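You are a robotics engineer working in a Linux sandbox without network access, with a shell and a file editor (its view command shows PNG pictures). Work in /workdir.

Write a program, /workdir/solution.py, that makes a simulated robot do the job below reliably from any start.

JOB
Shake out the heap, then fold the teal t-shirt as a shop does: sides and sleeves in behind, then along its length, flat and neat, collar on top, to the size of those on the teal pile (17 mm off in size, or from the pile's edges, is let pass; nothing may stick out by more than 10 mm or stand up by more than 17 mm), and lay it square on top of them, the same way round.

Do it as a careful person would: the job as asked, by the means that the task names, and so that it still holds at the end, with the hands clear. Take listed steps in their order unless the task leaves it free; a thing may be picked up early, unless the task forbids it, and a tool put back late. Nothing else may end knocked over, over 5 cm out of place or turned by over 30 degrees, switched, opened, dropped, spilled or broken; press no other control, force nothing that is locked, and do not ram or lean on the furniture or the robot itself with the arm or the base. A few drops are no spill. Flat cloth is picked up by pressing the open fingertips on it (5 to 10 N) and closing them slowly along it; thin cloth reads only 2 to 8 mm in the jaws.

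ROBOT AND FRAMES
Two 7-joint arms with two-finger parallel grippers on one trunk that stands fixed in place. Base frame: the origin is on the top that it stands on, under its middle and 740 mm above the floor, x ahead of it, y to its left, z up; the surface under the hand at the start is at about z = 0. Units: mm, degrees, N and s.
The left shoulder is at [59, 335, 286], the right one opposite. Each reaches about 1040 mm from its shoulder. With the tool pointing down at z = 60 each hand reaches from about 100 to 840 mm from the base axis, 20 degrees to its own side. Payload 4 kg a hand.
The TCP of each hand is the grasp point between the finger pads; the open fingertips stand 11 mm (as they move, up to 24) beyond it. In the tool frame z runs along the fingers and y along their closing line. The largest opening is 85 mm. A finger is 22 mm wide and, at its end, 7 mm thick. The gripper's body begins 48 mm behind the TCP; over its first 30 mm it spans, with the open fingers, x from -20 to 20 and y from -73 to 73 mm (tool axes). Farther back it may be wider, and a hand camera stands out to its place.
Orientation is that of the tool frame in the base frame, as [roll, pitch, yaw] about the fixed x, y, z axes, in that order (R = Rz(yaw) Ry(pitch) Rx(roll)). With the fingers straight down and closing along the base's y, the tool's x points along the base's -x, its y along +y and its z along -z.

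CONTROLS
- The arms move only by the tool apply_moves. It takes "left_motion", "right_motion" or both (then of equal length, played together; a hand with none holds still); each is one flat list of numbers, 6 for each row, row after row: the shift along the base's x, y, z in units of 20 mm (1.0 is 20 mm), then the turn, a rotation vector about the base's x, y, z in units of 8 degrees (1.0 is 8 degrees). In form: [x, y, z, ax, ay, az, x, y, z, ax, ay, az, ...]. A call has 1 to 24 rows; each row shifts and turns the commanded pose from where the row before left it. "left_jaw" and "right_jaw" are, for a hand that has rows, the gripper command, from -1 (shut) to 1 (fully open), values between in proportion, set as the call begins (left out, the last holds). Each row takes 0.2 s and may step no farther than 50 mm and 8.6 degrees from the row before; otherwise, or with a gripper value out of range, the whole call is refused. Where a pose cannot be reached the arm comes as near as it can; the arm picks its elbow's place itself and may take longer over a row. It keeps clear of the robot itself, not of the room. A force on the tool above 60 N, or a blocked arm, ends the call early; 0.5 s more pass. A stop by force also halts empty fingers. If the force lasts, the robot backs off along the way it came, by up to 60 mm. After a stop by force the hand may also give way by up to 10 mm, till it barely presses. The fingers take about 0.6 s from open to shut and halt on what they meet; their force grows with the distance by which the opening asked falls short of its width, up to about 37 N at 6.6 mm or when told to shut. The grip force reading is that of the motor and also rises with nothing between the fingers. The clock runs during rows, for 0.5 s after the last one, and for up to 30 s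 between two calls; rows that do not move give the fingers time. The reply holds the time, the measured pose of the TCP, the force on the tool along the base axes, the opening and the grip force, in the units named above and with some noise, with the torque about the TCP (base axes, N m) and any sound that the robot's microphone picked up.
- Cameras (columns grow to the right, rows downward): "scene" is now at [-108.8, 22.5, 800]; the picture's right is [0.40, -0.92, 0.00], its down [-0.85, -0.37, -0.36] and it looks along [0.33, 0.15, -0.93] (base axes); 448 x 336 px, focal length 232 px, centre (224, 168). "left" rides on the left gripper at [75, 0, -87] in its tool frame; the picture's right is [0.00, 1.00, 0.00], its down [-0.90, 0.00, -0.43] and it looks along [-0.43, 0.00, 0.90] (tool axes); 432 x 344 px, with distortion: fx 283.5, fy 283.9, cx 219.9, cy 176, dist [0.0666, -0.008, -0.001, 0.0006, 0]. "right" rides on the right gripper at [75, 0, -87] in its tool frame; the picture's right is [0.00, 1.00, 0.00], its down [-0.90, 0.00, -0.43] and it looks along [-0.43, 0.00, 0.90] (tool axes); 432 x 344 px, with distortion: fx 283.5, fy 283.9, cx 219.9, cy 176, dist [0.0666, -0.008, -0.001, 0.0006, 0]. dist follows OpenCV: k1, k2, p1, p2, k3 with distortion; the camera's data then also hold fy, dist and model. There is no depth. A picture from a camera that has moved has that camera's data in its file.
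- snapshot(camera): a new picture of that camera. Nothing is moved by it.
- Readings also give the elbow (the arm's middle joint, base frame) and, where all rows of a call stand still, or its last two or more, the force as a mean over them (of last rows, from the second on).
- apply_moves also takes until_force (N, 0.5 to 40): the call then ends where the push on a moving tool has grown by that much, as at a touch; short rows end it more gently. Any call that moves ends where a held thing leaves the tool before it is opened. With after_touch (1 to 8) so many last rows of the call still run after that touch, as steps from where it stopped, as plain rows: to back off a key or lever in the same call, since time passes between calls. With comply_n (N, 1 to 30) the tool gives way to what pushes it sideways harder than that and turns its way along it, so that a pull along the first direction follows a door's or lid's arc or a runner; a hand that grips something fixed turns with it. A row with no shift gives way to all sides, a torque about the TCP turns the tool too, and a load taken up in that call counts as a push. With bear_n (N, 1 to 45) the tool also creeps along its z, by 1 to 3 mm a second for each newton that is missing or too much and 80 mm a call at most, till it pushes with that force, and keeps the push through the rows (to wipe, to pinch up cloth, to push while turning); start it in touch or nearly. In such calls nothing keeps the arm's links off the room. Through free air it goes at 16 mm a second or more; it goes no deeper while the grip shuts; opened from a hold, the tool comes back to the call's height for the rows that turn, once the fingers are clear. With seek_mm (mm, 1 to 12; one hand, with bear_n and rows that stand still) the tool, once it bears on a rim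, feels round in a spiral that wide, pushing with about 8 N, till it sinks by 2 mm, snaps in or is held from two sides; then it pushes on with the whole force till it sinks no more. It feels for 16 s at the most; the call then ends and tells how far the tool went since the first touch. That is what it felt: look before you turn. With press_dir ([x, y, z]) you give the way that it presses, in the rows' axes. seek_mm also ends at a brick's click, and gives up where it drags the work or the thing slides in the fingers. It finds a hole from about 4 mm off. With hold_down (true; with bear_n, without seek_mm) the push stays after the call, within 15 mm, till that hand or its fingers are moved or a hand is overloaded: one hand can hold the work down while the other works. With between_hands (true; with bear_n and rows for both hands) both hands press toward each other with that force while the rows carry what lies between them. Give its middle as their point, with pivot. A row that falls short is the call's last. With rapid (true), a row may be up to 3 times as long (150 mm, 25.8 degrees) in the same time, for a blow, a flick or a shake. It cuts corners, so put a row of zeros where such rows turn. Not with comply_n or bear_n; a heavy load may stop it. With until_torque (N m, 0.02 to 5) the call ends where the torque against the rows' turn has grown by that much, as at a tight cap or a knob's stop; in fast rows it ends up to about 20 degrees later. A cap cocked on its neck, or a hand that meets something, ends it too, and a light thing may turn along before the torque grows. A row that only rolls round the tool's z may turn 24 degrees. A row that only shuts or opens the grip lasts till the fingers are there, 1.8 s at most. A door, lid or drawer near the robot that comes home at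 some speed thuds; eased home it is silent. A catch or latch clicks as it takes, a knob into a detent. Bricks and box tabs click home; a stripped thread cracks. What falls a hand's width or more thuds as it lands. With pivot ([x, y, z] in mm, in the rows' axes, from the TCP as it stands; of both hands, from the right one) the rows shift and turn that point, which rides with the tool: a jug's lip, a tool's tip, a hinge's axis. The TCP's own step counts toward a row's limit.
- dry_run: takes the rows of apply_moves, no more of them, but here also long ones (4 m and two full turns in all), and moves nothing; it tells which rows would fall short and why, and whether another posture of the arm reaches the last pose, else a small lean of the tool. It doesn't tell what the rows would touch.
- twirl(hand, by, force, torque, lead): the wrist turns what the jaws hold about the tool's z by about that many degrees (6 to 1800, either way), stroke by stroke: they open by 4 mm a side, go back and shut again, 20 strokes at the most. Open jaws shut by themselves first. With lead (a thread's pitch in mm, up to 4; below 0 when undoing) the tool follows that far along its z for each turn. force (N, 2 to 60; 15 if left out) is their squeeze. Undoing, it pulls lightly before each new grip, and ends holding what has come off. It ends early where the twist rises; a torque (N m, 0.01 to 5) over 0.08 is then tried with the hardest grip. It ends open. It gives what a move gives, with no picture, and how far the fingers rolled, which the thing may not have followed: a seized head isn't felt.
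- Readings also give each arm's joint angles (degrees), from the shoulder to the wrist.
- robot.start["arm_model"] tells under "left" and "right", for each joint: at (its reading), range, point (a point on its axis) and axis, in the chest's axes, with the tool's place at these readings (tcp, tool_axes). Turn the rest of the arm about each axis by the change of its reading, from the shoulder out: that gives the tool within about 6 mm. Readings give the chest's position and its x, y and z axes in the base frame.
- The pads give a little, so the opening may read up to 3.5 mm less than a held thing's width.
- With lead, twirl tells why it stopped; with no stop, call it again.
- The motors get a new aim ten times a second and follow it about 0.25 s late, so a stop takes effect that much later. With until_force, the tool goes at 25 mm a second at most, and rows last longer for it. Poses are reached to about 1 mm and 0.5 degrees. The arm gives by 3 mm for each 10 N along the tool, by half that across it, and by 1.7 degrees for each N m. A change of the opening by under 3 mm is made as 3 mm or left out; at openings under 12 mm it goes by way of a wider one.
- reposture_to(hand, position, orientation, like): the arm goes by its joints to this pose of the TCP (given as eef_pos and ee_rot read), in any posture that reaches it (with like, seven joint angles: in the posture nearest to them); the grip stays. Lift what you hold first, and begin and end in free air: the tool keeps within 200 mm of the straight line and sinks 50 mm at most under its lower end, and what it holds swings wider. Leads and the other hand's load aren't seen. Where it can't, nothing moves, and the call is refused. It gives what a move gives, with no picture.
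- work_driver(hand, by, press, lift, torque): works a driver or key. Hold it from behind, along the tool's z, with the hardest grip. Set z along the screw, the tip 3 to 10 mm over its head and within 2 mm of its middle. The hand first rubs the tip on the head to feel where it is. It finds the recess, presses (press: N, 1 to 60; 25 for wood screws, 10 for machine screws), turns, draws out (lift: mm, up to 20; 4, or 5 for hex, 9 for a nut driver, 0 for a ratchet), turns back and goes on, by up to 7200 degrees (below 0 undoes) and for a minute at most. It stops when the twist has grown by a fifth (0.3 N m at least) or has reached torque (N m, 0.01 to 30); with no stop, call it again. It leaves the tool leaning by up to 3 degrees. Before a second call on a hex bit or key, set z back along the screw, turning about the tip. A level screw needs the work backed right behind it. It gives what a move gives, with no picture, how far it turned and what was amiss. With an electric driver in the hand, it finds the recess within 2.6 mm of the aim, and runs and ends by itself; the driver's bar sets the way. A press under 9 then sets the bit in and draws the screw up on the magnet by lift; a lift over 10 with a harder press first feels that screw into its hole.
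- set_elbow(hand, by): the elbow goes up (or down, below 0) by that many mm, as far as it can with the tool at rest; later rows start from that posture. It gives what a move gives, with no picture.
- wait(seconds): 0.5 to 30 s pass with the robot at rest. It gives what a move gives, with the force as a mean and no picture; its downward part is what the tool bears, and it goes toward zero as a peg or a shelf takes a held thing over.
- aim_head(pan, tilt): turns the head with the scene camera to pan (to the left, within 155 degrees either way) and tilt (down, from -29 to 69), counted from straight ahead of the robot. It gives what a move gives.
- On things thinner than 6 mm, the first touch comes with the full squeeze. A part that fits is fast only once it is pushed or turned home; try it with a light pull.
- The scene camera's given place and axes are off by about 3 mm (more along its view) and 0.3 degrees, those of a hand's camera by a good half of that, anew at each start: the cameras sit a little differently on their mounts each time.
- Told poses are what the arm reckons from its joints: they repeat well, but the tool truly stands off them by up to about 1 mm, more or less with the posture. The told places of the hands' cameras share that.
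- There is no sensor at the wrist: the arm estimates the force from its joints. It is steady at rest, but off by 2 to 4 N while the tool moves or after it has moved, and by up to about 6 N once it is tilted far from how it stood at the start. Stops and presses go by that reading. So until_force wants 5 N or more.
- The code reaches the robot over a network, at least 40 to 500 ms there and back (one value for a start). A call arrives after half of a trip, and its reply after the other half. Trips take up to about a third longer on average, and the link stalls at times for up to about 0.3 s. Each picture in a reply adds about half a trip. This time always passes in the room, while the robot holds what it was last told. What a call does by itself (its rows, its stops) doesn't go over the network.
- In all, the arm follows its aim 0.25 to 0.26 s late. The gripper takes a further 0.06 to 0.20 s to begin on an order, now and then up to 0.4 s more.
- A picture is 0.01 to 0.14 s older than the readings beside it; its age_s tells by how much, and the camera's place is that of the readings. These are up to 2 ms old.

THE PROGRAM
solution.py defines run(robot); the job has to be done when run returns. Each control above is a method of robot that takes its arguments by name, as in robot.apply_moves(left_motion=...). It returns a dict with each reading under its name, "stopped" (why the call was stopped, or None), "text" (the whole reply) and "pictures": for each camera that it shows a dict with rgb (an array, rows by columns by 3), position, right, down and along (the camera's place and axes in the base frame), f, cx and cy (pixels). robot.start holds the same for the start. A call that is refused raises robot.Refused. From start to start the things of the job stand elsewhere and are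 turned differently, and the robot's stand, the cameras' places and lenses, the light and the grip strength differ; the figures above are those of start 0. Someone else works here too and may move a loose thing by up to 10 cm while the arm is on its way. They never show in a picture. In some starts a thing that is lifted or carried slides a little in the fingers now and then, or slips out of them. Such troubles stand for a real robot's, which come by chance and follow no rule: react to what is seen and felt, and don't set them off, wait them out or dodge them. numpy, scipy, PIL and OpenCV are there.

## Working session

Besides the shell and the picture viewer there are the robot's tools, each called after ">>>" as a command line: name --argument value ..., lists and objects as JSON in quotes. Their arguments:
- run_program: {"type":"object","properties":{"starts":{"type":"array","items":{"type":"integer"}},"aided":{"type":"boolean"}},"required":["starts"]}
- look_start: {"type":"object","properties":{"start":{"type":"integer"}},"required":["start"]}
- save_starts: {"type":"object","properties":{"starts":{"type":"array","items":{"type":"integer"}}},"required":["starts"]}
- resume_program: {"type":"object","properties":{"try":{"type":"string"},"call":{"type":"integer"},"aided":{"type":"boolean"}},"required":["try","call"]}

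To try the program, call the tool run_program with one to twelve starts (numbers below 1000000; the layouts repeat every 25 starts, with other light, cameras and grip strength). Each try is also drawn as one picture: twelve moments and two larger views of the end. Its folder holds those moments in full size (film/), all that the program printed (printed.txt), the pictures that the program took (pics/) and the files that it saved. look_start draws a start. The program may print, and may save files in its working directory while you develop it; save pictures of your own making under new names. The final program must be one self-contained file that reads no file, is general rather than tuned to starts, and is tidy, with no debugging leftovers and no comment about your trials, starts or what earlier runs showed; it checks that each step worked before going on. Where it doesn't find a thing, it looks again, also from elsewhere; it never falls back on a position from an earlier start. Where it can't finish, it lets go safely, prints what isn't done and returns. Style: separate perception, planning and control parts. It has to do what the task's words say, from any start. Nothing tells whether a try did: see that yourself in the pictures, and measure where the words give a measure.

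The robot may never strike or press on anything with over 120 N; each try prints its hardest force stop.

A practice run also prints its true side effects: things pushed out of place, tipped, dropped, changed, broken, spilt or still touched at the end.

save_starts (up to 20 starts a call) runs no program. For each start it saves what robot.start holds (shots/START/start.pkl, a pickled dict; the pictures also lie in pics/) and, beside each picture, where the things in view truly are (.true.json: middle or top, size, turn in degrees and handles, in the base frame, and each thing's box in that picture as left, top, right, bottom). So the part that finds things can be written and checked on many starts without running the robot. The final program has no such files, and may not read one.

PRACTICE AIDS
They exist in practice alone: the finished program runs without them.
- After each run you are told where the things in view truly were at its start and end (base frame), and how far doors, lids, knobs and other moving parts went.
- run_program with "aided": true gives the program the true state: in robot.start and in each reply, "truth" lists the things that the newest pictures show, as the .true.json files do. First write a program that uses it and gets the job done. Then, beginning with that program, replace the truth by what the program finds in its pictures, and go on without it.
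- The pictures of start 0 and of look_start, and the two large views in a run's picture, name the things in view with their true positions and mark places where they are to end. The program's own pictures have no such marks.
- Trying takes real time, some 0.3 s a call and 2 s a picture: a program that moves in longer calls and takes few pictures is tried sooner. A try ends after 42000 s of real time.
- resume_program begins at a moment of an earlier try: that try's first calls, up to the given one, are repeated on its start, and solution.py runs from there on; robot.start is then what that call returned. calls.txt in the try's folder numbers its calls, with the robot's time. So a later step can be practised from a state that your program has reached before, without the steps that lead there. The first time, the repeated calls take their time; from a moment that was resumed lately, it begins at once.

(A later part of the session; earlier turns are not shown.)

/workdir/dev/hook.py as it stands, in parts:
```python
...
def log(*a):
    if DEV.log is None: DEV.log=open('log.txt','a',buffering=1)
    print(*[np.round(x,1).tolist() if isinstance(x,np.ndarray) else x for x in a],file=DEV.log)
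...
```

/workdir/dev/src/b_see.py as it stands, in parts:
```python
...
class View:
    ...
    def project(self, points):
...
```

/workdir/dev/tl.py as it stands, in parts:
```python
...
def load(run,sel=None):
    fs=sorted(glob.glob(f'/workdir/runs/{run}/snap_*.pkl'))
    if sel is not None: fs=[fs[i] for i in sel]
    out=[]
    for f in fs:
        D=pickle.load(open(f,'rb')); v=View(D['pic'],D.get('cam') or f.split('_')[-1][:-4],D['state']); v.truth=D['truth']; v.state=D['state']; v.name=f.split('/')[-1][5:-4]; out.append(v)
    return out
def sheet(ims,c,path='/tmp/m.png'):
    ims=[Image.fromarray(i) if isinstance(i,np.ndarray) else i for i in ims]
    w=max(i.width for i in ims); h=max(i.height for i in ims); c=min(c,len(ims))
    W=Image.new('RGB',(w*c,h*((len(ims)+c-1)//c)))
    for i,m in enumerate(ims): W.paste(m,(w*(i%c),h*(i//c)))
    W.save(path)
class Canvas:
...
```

View /tmp/m.png

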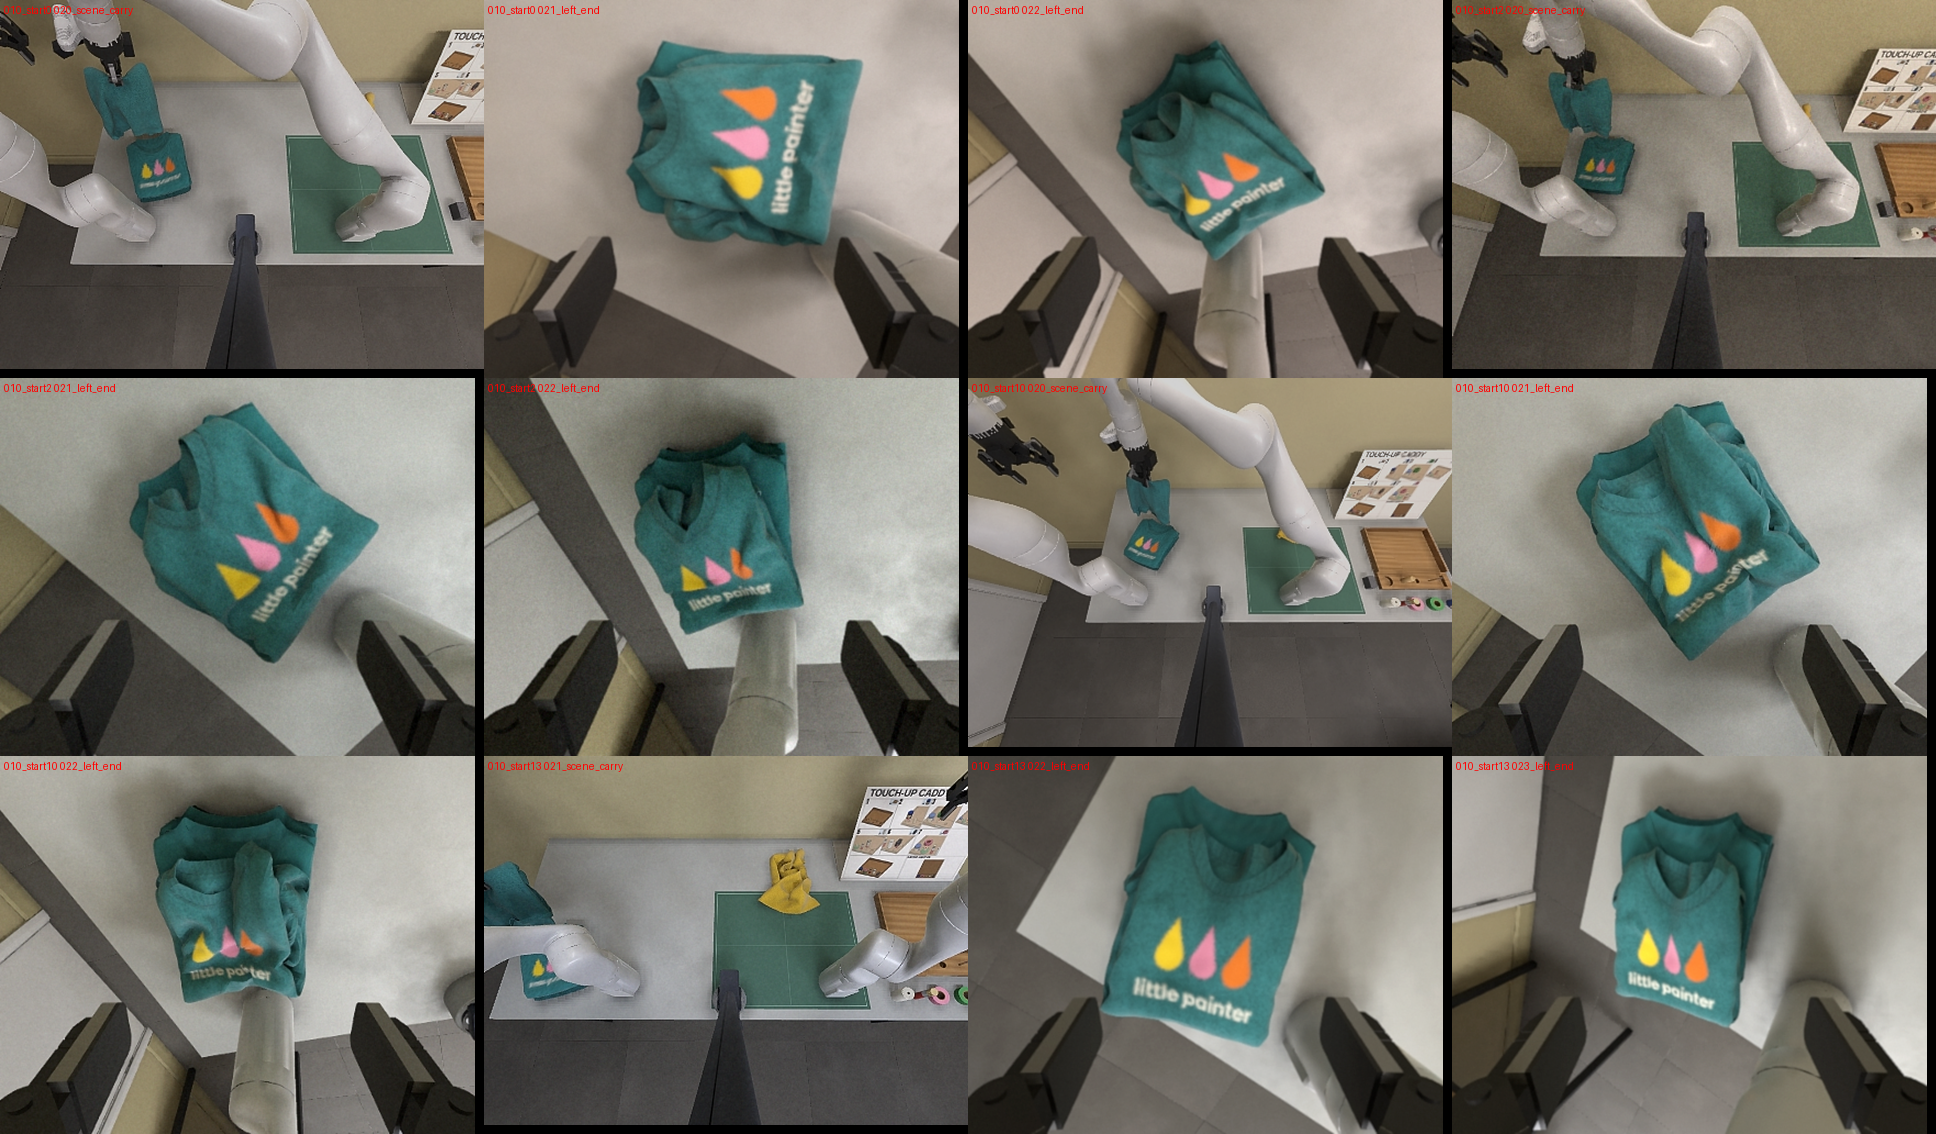

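View /workdir/runs/010_start10/film.png

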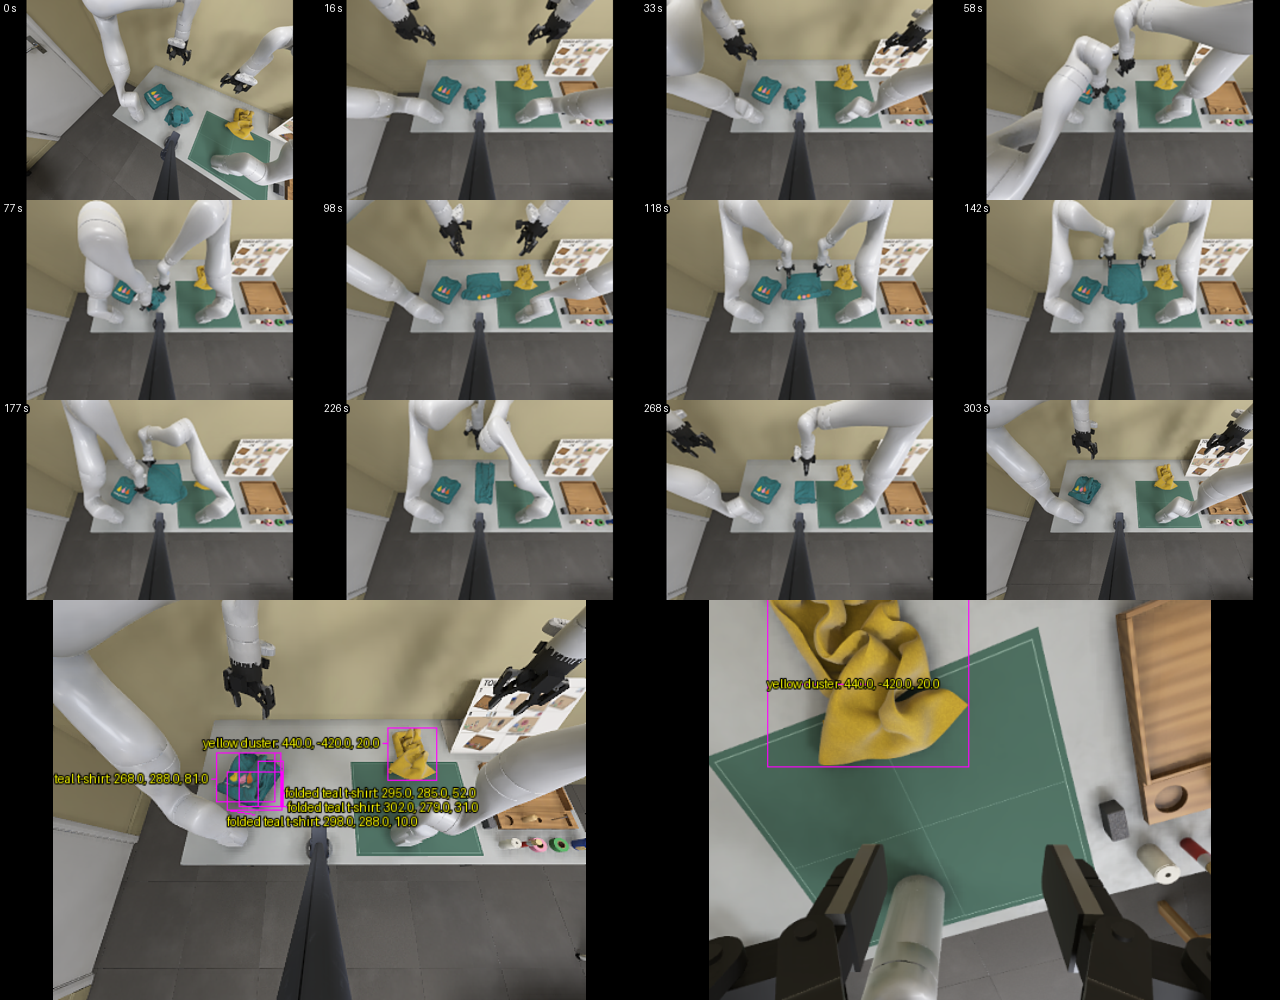

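```bash
cd /workdir; python3 - <<'E'
import pickle,glob,json,numpy as np
D=pickle.load(open(sorted(glob.glob('runs/010_start13/snap_*'))[-1],'rb'))
for t in D['truth']: print(t)
import os
for s in sorted(int(x) for x in os.listdir('shots')):
    T={}
    for f in glob.glob(f'shots/{s}/**/*.true.json',recursive=True):
        J=json.load(open(f)); J=J if isinstance(J,list) else J.get('things',J)
        for t in J:
            if t['name']=='folded teal t-shirt' and t['centre'][2]>45: T['p']=(t['centre'][:2],t.get('turn_deg',t.get('turn')))
            if t['name']=='teal t-shirt': T['h']=t.get('centre') or t.get('middle')
    print(s,T)
E
python3 - <<'E'
exec(open('/workdir/dev/tl.py').read())
ims=[]
for r,c in (('010_start0',(345,350,220)),('010_start2',(385,360,220)),('010_start10',(385,257,220)),('010_start5',(385,360,220))):
    v=[v for v in load(r) if v.name.endswith('carry')][0]
    u,w=v.project(np.array(c,float)).astype(int)
    a=np.clip(v.rgb*215,0,255).astype(np.uint8)[max(w-55,0):w+75,max(u-55,0):u+55]
    ims.append(cv2.resize(a,None,fx=4,fy=4,interpolation=cv2.INTER_CUBIC))
sheet(ims,4)
E
```

```text
{'name': 'teal t-shirt', 'centre': [71.0, 527.0, 77.0], 'corners': [[16.0, 416.0, 67.0], [203.0, 500.0, 80.0], [154.0, 617.0, 71.0], [-39.0, 581.0, 82.0]], 'top_z': 101.0, 'own_corners': [[138.0, 616.0, 74.0], [177.0, 523.0, 71.0], [73.0, 498.0, 81.0], [38.0, 576.0, 75.0]], 'lies_open': 0.24, 'neck': [178.0, 544.0, 69.0]}
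{'name': 'folded teal t-shirt', 'centre': [116.0, 544.0, 52.0], 'size': [189.0, 229.0, 21.0], 'yaw': -72.0, 'tilt': 0, 'foot_top_z': [42.0, 62.0]}
{'name': 'folded teal t-shirt', 'centre': [127.0, 546.0, 31.0], 'size': [189.0, 229.0, 21.0], 'yaw': -71.0, 'tilt': 0, 'foot_top_z': [18.0, 43.0]}
{'name': 'folded teal t-shirt', 'centre': [120.0, 551.0, 10.0], 'size': [189.0, 229.0, 21.0], 'yaw': -74.0, 'tilt': 0, 'foot_top_z': [-2.0, 22.0]}
{'name': 'leaflet', 'centre': [537.0, -620.0, 133.0], 'size': [420.0, 193.0, 265.0], 'yaw': -90.0, 'tilt': 0, 'foot_top_z': [0.0, 265.0]}
{'name': 'wooden caddy', 'centre': [228.0, -675.0, 35.0], 'size': [304.0, 295.0, 70.0], 'yaw': -90.0, 'tilt': 0, 'foot_top_z': [0.0, 70.0]}
{'name': 'sanding block', 'centre': [107.0, -475.0, 18.0], 'size': [25.0, 51.0, 36.0], 'yaw': -90.0, 'tilt': 0, 'foot_top_z': [0.0, 36.0]}
0 {'h': [160.0, 76.0, 32.0], 'p': ([261.0, 286.0], None)}
1 {'h': [221.0, 181.0, 32.0], 'p': ([231.0, 576.0], None)}
2 {'h': [233.0, 33.0, 32.0], 'p': ([278.0, 344.0], None)}
3 {'h': [235.0, 314.0, 32.0], 'p': ([267.0, 587.0], None)}
4 {'h': [151.0, 168.0, 32.0], 'p': ([293.0, 353.0], None)}
5 {'h': [219.0, 62.0, 32.0], 'p': ([255.0, 320.0], None)}
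6 {'h': [243.0, 221.0, 32.0], 'p': ([135.0, 564.0], None)}
7 {'h': [219.0, -14.0, 32.0], 'p': ([237.0, 169.0], None)}
8 {'h': [228.0, 207.0, 32.0], 'p': ([249.0, 518.0], None)}
9 {'h': [259.0, 223.0, 32.0], 'p': ([241.0, 493.0], None)}
10 {'h': [221.0, 47.0, 32.0], 'p': ([294.0, 278.0], None)}
11 {'h': [245.0, 50.0, 32.0], 'p': ([286.0, 342.0], None)}
12 {'h': [154.0, 80.0, 32.0], 'p': ([291.0, 313.0], None)}
13 {'h': [246.0, 279.0, 32.0], 'p': ([125.0, 548.0], None)}
14 {'h': [254.0, 244.0, 32.0], 'p': ([229.0, 592.0], None)}
```

View /tmp/m.png

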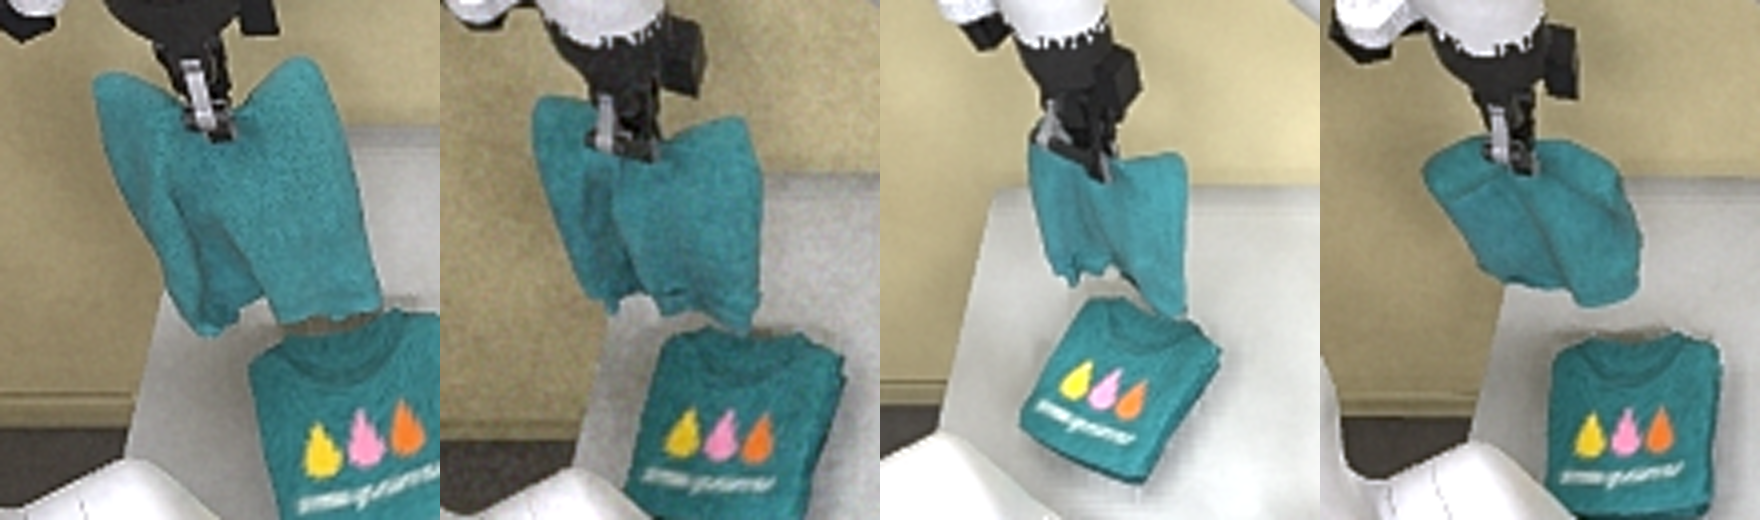

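```bash
cd /workdir; for s in 1 3 12 4 6 7 14; do echo "== $s"; grep -v snap runs/010_start$s/log.txt | grep -E "^\[|hem" | awk -v s=$s '{a[NR]=$0} /hem/{h=NR} END{ if(s==1||s==3){for(i=NR-3;i<=NR;i++)print a[i]} else {for(i=h+4;i<=NR && i<=h+13;i++)print a[i]} }' | sed 's/ r=[0-9]*//' | cut -c1-330; done
```

```text
== 1
[32] t=48.0 L[171, 265, 30] F[2, -1, 12] w32.5 q[4, -21, -28] | R[262, 83, 26] F[-2, -1, 7] w32.8 q[66, 4, -34]
[33] t=48.9 L[171, 266, 30] F[1, 0, 9] w31.9 q[4, -21, -28] | R[262, 83, 26] F[-2, -1, 7] w32.8 q[66, 4, -34]
[34] t=55.2 L[171, 265, 31] F[0, -1, 8] w2.5 q[4, -21, -29] | R[263, 85, 27] F[-1, 2, 7] w5.3 q[67, 5, -34]
[35] t=58.5 L[379, 174, 439] F[1, -1, 2] w0.0 q[-6, -39, 5] | R[380, -25, 440] F[0, 0, -3] w4.5 q[54, 17, -40]   ! ['stopped in row 12 (left hand): the held thing left the tool; the commanded pose is now the measured one']
== 3
[32] t=54.2 L[180, 394, 30] F[0, 0, 10] w32.4 q[-36, -6, -7] | R[292, 226, 28] F[1, -2, 5] w32.0 q[66, 0, -34]
[33] t=55.3 L[180, 394, 29] F[0, 0, 10] w32.4 q[-37, -6, -7] | R[292, 226, 27] F[0, -2, 7] w32.0 q[66, 0, -34]
[34] t=61.8 L[180, 393, 30] F[1, -2, 13] w1.2 q[-37, -6, -7] | R[293, 227, 28] F[0, 0, 6] w4.0 q[66, 0, -34]
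[35] t=64.3 L[296, 296, 303] F[0, 1, 0] w0.0 q[-23, -21, -12] | R[343, 109, 303] F[0, 0, -1] w3.6 q[58, 3, -41]   ! ['stopped in row 8 (left hand): the held thing left the tool; the commanded pose is now the measured one']
== 12
== 4
[52] t=112.1 L[415, 159, 113] F[0, 0, 1] w32.5 q[25, 0, -125] | R[461, -93, 114] F[0, 0, 0] w32.0 q[31, 1, -109]
[53] t=113.2 L[415, 159, 31] F[-1, 0, 1] w32.5 q[26, 1, -125] | R[461, -93, 32] F[-1, -1, 1] w32.0 q[31, 1, -108]
[54] t=114.0 L[415, 159, 26] F[-1, 1, 7] w32.8 q[26, 0, -124] | R[462, -93, 26] F[0, -1, 4] w32.5 q[31, 1, -108]
[55] t=114.8 L[415, 159, 26] F[-1, 1, 7] w32.8 q[26, 0, -124] | R[461, -93, 26] F[0, -1, 6] w32.5 q[31, 1, -108]
[56] t=120.9 L[415, 159, 26] F[-1, 1, 10] w6.0 q[26, 0, -124] | R[462, -92, 26] F[1, -1, 8] w5.3 q[31, 1, -107]
[57] t=124.7 L[330, 125, 530] F[0, 0, 1] w2.7 q[31, -4, -126] | R[331, -124, 529] F[-2, -1, -1] w4.8 q[36, 1, -125]
[58] t=126.6 L[330, 148, 530] F[0, 2, 0] w2.7 q[30, -3, -123] | R[330, -147, 529] F[0, 0, 0] w0.0 q[35, 2, -123]   ! ["stopped in row 2 (right hand): the force on the tool changed by as much as was asked; the commanded pose now lies on the row's line, as far along as the tool got"]
[59] t=129.8 L[330, 142, 531] F[-1, 1, -2] w2.7 q[28, -8, -126] | R[330, -142, 530] F[0, 0, -2] w0.0 q[34, -4, -127]
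[60] t=136.0 L[555, 142, 30] F[0, 1, 3] w2.7 q[19, -2, -112] | R[554, -142, 30] F[-1, -2, -1] w0.0 q[22, 2, -109]
[61] t=137.4 L[555, 142, 30] F[-1, 1, 2] w35.5 q[19, -2, -112] | R[554, -142, 31] F[0, -2, 0] w36.0 q[22, 2, -109]
== 6
[50] t=99.0 L[465, 236, 113] F[0, 0, 1] w31.5 q[14, 1, -101] | R[468, -32, 113] F[-1, 1, 0] w31.8 q[37, 1, -124]
[51] t=100.2 L[466, 235, 32] F[1, 1, 0] w31.5 q[14, 1, -101] | R[468, -31, 32] F[-1, -1, 1] w31.8 q[36, 0, -125]
[52] t=101.0 L[466, 236, 26] F[1, 2, 5] w31.5 q[14, 1, -100] | R[468, -31, 26] F[-1, 1, 6] w31.8 q[36, 0, -125]
[53] t=101.8 L[466, 236, 26] F[1, 2, 7] w31.5 q[14, 1, -100] | R[469, -31, 26] F[-2, -1, 9] w31.8 q[36, 0, -125]
[54] t=108.1 L[467, 235, 27] F[0, 1, 8] w3.8 q[13, 1, -100] | R[469, -31, 27] F[-1, 1, 8] w5.2 q[36, 1, -125]
[55] t=111.9 L[332, 211, 530] F[0, 0, -2] w3.5 q[18, -1, -111] | R[331, -50, 528] F[1, 0, 0] w4.9 q[45, 0, -135]
[56] t=113.9 L[332, 234, 530] F[1, 0, -2] w3.5 q[16, 1, -106] | R[330, -73, 529] F[1, 2, 0] w0.0 q[43, 0, -132]   ! ["stopped in row 2 (right hand): the force on the tool changed by as much as was asked; the commanded pose now lies on the row's line, as far along as the tool got"]
[57] t=117.9 L[330, 227, 530] F[-1, 1, -2] w3.5 q[16, -2, -109] | R[330, -68, 531] F[-1, 0, -1] w0.0 q[41, -2, -134]
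[58] t=124.1 L[551, 228, 30] F[0, 2, 3] w3.5 q[10, -1, -103] | R[552, -67, 31] F[0, 1, 0] w0.0 q[28, 1, -117]
[59] t=126.3 L[550, 228, 30] F[1, 2, 1] w35.7 q[10, -1, -103] | R[552, -68, 30] F[0, 1, 0] w36.0 q[28, 1, -117]
== 7
== 14
```

```bash
cd /workdir; grep -v snap runs/010_start5/log.txt | grep -E "^\[" | tail -2 | cut -c1-400; grep -h "out of reach" runs/010_start0/calls.txt | head -3 | cut -c1-500; head -c 600 runs/010_start0/calls.txt; python3 - <<'E'
from PIL import Image
import glob
ims=[Image.open(sorted(glob.glob('/workdir/runs/010_start5/film/*'))[-1]),Image.open('/workdir/runs/010_start5/film.png').crop((0,600,1280,1000))]
print([i.size for i in ims]); ims[1].save('/tmp/m.png')
E
```

```text
[119] t=296.4 r=106 L[340, 520, 380] F[1, 2, 0] w85.1 q[-30, 4, 14] | R[373, 334, 318] F[-2, 0, -4] w7.0 q[61, -7, 31]
[121] t=300.8 r=73 L[340, 520, 380] F[2, 2, 0] w85.1 q[-30, 4, 14] | R[179, 313, 102] F[3, 0, 0] w7.0 q[76, -6, 14]   ! ["right hand out of reach, approached as far as the arm can: row 14 (row 14: the arm would meet the robot's body; short by 18.0 mm and 2.0 degrees)"]
1 1.4 s aim_head
2 4.0 s reposture_to
3 6.2 s reposture_to
4 9.6 s apply_moves
5 9.8 s snapshot
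6 10.1 s snapshot
7 13.1 s reposture_to
8 14.6 s reposture_to
9 16.9 s apply_moves
10 17.0 s snapshot
11 17.3 s snapshot
12 20.7 s reposture_to
13 23.4 s reposture_to
14 26.0 s apply_moves
15 28.6 s reposture_to
16 31.1 s apply_moves
17 31.2 s snapshot
18 33.3 s reposture_to
19 35.2 s apply_moves
20 35.4 s snapshot
21 40.5 s reposture_to
22 42.3 s apply_moves
23 44.1 s reposture_to
24 46.6 s apply_moves
25 46.8 s snapshot
26 50.0 s reposture_to
27 51.4 s apply_moves
28 51.6 s snapshot
29 52.8 s appl[(640, 400), (1280, 400)]
```

View /tmp/m.png

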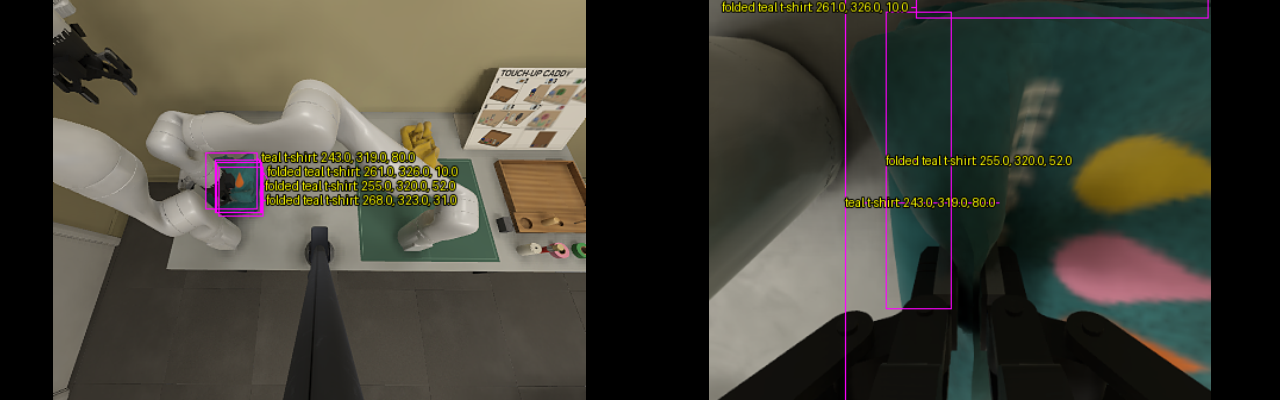

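```bash
cd /workdir; for s in 12 7 14; do echo "== $s"; grep  -E "^\[|^hem|^pile" runs/010_start$s/log.txt | tail -6 | sed 's/ r=[0-9]*//' | cut -c1-400; done; python3 - <<'E'
exec(open('/workdir/dev/tl.py').read())
import re
ims=[]
for s in (0,2,4,5,6,7,10,12,13,14):
    run=f'010_start{s}'; L=open(f'/workdir/runs/{run}/log.txt').read(); line=float(re.search(r'line (\S+)',L).group(1))
    w=[v for v in load(run) if v.name.endswith('_lay1')]
    ims.append(Canvas(w,(380,line),200,290,1.6,5,run).im)
sheet(ims,5)
E
```

```text
== 12
[54] t=117.3 L[482, 102, 32] F[-2, 2, 1] w32.3 q[28, 1, -116] | R[478, -172, 32] F[0, 0, 0] w31.9 q[21, 0, -110]
[55] t=118.1 L[483, 102, 26] F[0, 3, 7] w32.8 q[29, 1, -116] | R[479, -172, 26] F[-1, 0, 5] w31.9 q[21, 0, -110]
[56] t=118.9 L[483, 102, 26] F[0, 3, 7] w32.8 q[29, 1, -116] | R[478, -172, 26] F[-2, 0, 8] w31.9 q[21, 0, -110]
[57] t=125.1 L[484, 102, 27] F[1, 2, 6] w4.8 q[29, 1, -116] | R[480, -172, 27] F[1, -1, 8] w3.5 q[20, 0, -110]
[58] t=128.9 L[331, 114, 529] F[-2, 3, -1] w4.0 q[36, -1, -127] | R[330, -154, 530] F[0, 0, -1] w3.5 q[30, -2, -123]
[59] t=130.9 L[331, 145, 529] F[-2, 0, 0] w0.0 q[34, 0, -124] | R[330, -185, 530] F[1, 1, 1] w3.5 q[28, 0, -118]   ! ['stopped in row 2 (left hand): the held thing left the tool; the commanded pose is now the measured one']
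== 7
[58] t=123.8 L[411, -27, 25] F[-2, 0, 7] w32.1 q[46, 1, -139] | R[439, -289, 26] F[-4, 1, 6] w32.8 q[6, 0, -89]
[59] t=130.0 L[412, -28, 26] F[0, -1, 9] w4.8 q[46, 2, -139] | R[441, -289, 27] F[-1, 2, 5] w3.6 q[6, 0, -88]
[60] t=133.1 L[329, -50, 530] F[-1, 0, 0] w4.8 q[54, 1, -144] | R[330, -310, 529] F[-2, 1, -2] w3.6 q[7, 1, -95]
[61] t=135.1 L[329, -29, 529] F[0, -4, -1] w4.8 q[55, 1, -143] | R[330, -330, 530] F[-3, 5, -3] w3.6 q[5, 4, -90]   ! ["stopped in row 2 (right hand): the force on the tool changed by as much as was asked; the commanded pose now lies on the row's line, as far along as the tool got"]
[62] t=138.7 L[330, -34, 531] F[-1, -2, 0] w4.8 q[48, 0, -140] | R[330, -325, 530] F[-2, 4, 0] w3.6 q[5, 1, -92]
[63] t=142.5 L[179, -35, 507] F[1, -4, 0] w4.8 q[65, -8, -157] | R[198, -325, 519] F[-2, 6, -1] w3.6 q[-28, -21, -81]   ! ['right hand out of reach, approached as far as the arm can: row 5 (row 5: joint 6 at its end (1 is at the shoulder); short by 23.0 mm and 7.0 degrees)']
== 14
[51] t=92.8 L[430, 287, 25] F[1, 2, 7] w32.5 q[7, 1, -100] | R[455, 30, 26] F[-2, 1, 6] w31.5 q[43, 2, -125]
[52] t=98.9 L[432, 287, 26] F[2, 2, 9] w4.5 q[7, 1, -99] | R[455, 30, 26] F[-1, 0, 8] w3.5 q[43, 2, -125]
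[53] t=102.7 L[330, 252, 530] F[0, 2, -2] w4.5 q[10, 0, -102] | R[330, 0, 529] F[-3, -1, 1] w3.5 q[49, 2, -139]
[54] t=104.6 L[329, 276, 530] F[1, -3, -1] w4.5 q[9, 0, -99] | R[330, -24, 528] F[-2, 4, 1] w3.5 q[49, 2, -137]   ! ["stopped in row 2 (right hand): the force on the tool changed by as much as was asked; the commanded pose now lies on the row's line, as far along as the tool got"]
[55] t=107.9 L[330, 269, 529] F[0, -1, -1] w3.8 q[7, 2, -97] | R[331, -20, 530] F[-1, 1, 0] w3.5 q[49, 0, -139]
[56] t=109.9 L[180, 268, 504] F[1, 0, 1] w3.8 q[16, -6, -112] | R[157, -20, 495] F[-1, 2, 1] w3.5 q[61, -11, -156]   ! ['left hand out of reach, approached as far as the arm can: row 6 (row 6: joint 6 at its end (1 is at the shoulder); short by 25.0 mm and 4.0 degrees)']
```

View /tmp/m.png

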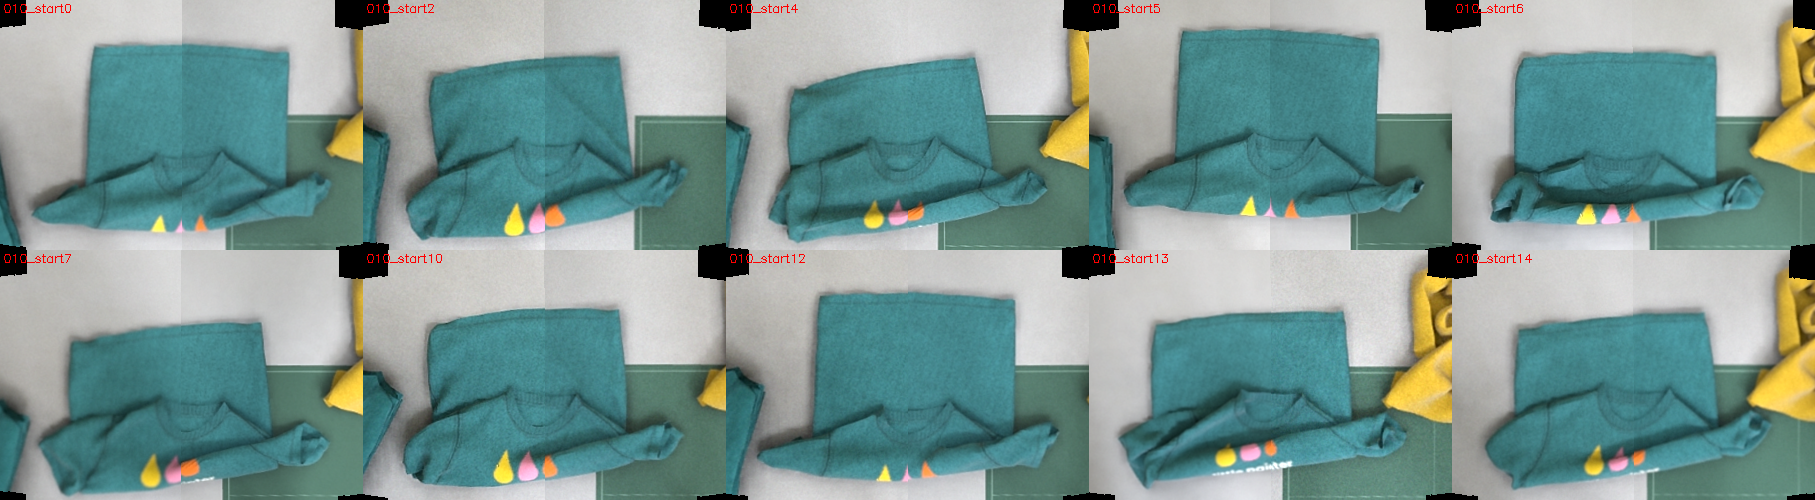

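```bash
cd /workdir; python3 - <<'E'
exec(open('/workdir/dev/tl.py').read())
import re
ims=[]
for s in (0,2,13):
    run=f'010_start{s}'; L=open(f'/workdir/runs/{run}/log.txt').read(); line=float(re.search(r'line (\S+)',L).group(1))
    vs=load(run)
    for tag,hy in (('_lay2',230),('_side2',230)):
        w=[v for v in vs if v.name.endswith(tag)]
        if tag=='_side2': w=w[:1]
        im=Canvas(w,(370,line),245,hy,0.85,8,run).im.astype(float)
        ims.append(np.clip((im-30)*1.7,0,255).astype(np.uint8))
sheet([ims[i] for i in (0,2,4,1,3,5)],3)
E
```

```text
(no output)
```

View /tmp/m.png

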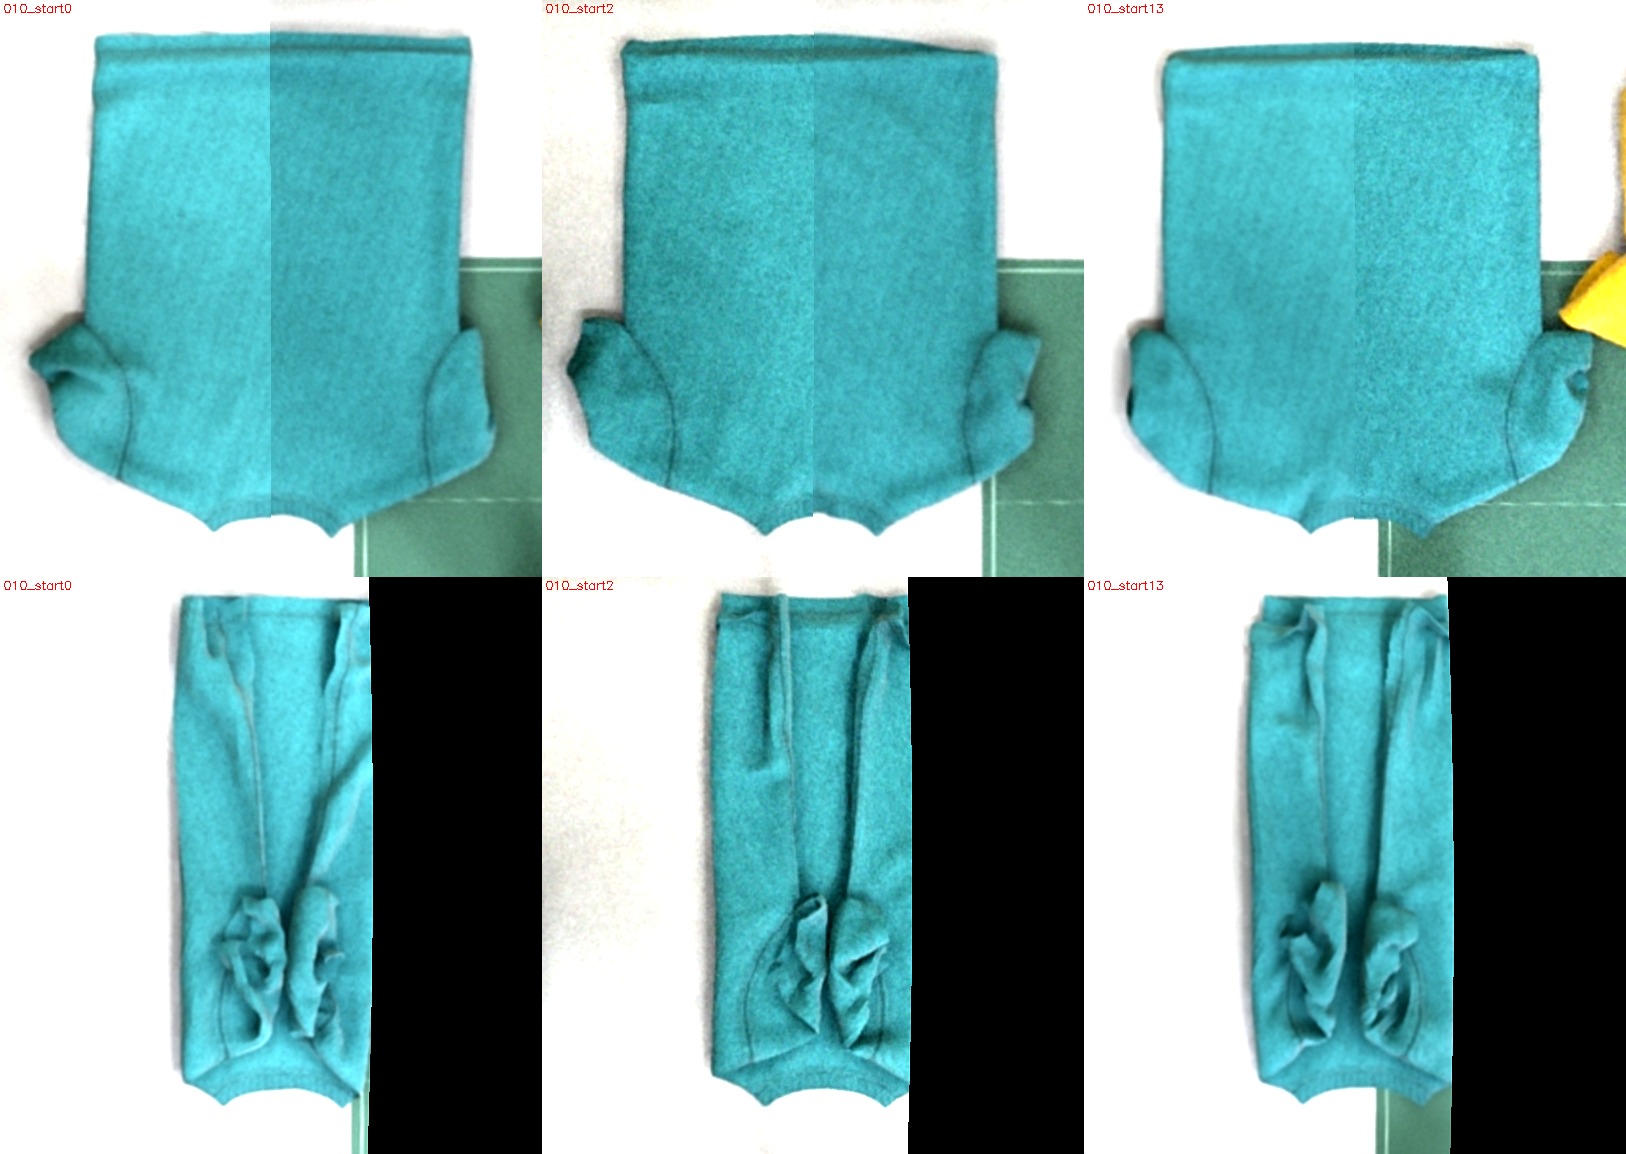

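```bash
cd /workdir; cat >> dev/tl.py <<'E'
def stereo(views,c,hx,hy,z0=-4,z1=60,mm=1.5,win=4.0,dz=1.0):
    X,Y=np.meshgrid(np.arange(c[0]+hx,c[0]-hx,-mm),np.arange(c[1]+hy,c[1]-hy,-mm),indexing='ij')
    zs=np.arange(z0,z1,dz); G=[]
    for v in views:
        g=np.log(v.rgb[...,1:].mean(axis=2)+0.03).astype(np.float32); G.append(g)
    S=[]
    for z in zs:
        W=[];M=[]
        for v,g in zip(views,G):
            px=v.project(np.dstack([X,Y,np.full(X.shape,z)])).astype(np.float32)
            w=cv2.remap(g,px,None,cv2.INTER_LINEAR,borderMode=cv2.BORDER_REPLICATE)
            w=cv2.GaussianBlur(w,(0,0),0.7)-cv2.GaussianBlur(w,(0,0),3.0)
            W.append(w/np.sqrt(cv2.GaussianBlur(w*w,(0,0),3.0)+1e-5)); M.append(cv2.remap((~v.hidden).astype(np.float32),px,None,cv2.INTER_LINEAR))
        num=sum(W[i]*W[j]*M[i]*M[j] for i in range(len(W)) for j in range(i)); den=sum(M[i]*M[j] for i in range(len(W)) for j in range(i))
        S.append(cv2.GaussianBlur(num/np.maximum(den,1),(0,0),win))
    S=np.array(S); S=ndimage.gaussian_filter1d(S,0.8,axis=0)
    return zs[S.argmax(0)],S.max(0)
def colour(h,q,lo=0,hi=45,thr=0.15):
    im=cv2.applyColorMap(np.clip((h-lo)/(hi-lo)*255,0,255).astype(np.uint8),cv2.COLORMAP_TURBO)[...,::-1].copy(); im[q<thr]=128; return im
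E
python3 - <<'E'
exec(open('/workdir/dev/tl.py').read())
import re
ims=[]
for s in (0,2,10,13):
    run=f'010_start{s}'; L=open(f'/workdir/runs/{run}/log.txt').read(); line=float(re.search(r'line (\S+)',L).group(1))
    vs=load(run)
    for tag in ('_side2','_fold'):
        w=[v for v in vs if v.name.endswith(tag)]
        h,q=stereo(w,(370,line),245,120,mm=1.2); ims.append(colour(h,q))
ims.append(colour(np.tile(np.linspace(45,0,400)[:,None],(1,30)),np.ones((400,30))))
sheet(ims,9)
E
```

```text
(no output)
```

View /tmp/m.png

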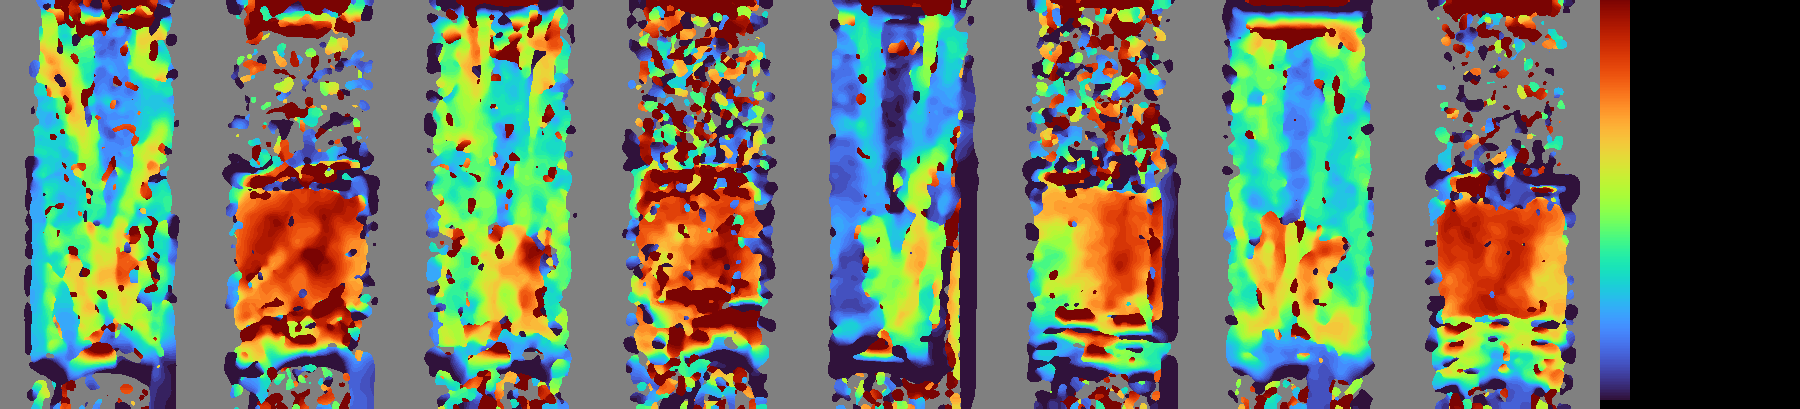

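```bash
cd /workdir; python3 - <<'E'
exec(open('/workdir/dev/tl.py').read())
import re
ims=[]
for s in (0,2,10,13,5):
    run=f'010_start{s}'; L=open(f'/workdir/runs/{run}/log.txt').read(); line=float(re.search(r'line (\S+)',L).group(1))
    vs=load(run); w=[v for v in vs if v.name.endswith('_fold')]
    print(re.findall(r'flat.*',L)); 
    for v in w:
        im=Canvas([v],(280 if s!=5 else 500,line),140,125,0.7,20,run).im.astype(float)
        ims.append(np.clip((im-30)*1.6,0,255).astype(np.uint8))
sheet(ims[::2]+ims[1::2],5)
E
for s in 2 10 13; do grep -A12 -E "^turn" runs/010_start$s/log.txt | grep -E "^\[|^turn" | tail -11 | sed 's/ r=[0-9]*//; s/q\[[^]]*\]//g' | cut -c1-150 | grep -vE "w3[56]\.[0-9] .*w3[56]"; done
```

```text
['flat [589.4, -84.1] 177.99930232906746 427.7392526232083 157.15386255566585', 'flat [599.6, -91.5] 177.73939524563073 433.1221875690076 92.52680722158425']
['flat [586.1, 1.6] 179.8514709006232 425.46036325561823 157.9696123616209', 'flat [598.0, -3.9] 179.710821245872 429.47281681569507 89.00972193415609']
['flat [591.6, -46.9] -177.98592523465408 427.600049515218 158.0585614932941', 'flat [599.0, -56.2] 178.27935538833253 427.3898751918553 90.97066963130973']
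['flat [579.9, 78.5] -179.81187378578753 421.39691613642304 159.97033027425306', 'flat [597.4, 75.4] 179.8717624469022 431.06329055114844 88.64923968514577']
['flat [585.9, -20.7] 179.0957888037413 424.295648917467 160.04058418086214', 'flat [603.7, -28.0] 178.5926157475581 428.48335358734795 85.07855065578735']
[105] t=238.8 L[577, 58, 28] F[-1, 0, 7] w4.5  | R[578, -64, 30] F[2, -2, 8] w3.5 
[106] t=243.3 L[229, 60, 45] F[1, 1, 1] w4.5  | R[228, -66, 43] F[0, 0, 2] w3.5 
[109] t=251.7 L[361, 157, 395] F[-1, -1, 1] w85.2  | R[360, -158, 394] F[0, 0, -1] w85.2 
[107] t=236.2 L[580, 8, 28] F[-1, 1, 9] w4.4  | R[577, -117, 30] F[-2, 0, 11] w4.1 
[108] t=240.4 L[223, 20, 44] F[-1, 2, 1] w4.4  | R[220, -109, 45] F[1, -1, 4] w4.1 
[111] t=248.2 L[361, 93, 395] F[0, 2, -1] w85.2  | R[361, -223, 395] F[0, -1, 1] w85.2 
[104] t=209.8 L[577, 136, 29] F[1, -3, 7] w4.7  | R[577, 16, 29] F[3, -1, 10] w3.1 
[105] t=214.2 L[216, 138, 45] F[1, -1, 3] w4.3  | R[216, 13, 44] F[3, -2, 6] w3.1 
[108] t=221.0 L[360, 233, 396] F[0, 1, -2] w85.0  | R[361, -83, 395] F[2, -2, 2] w85.0 
```

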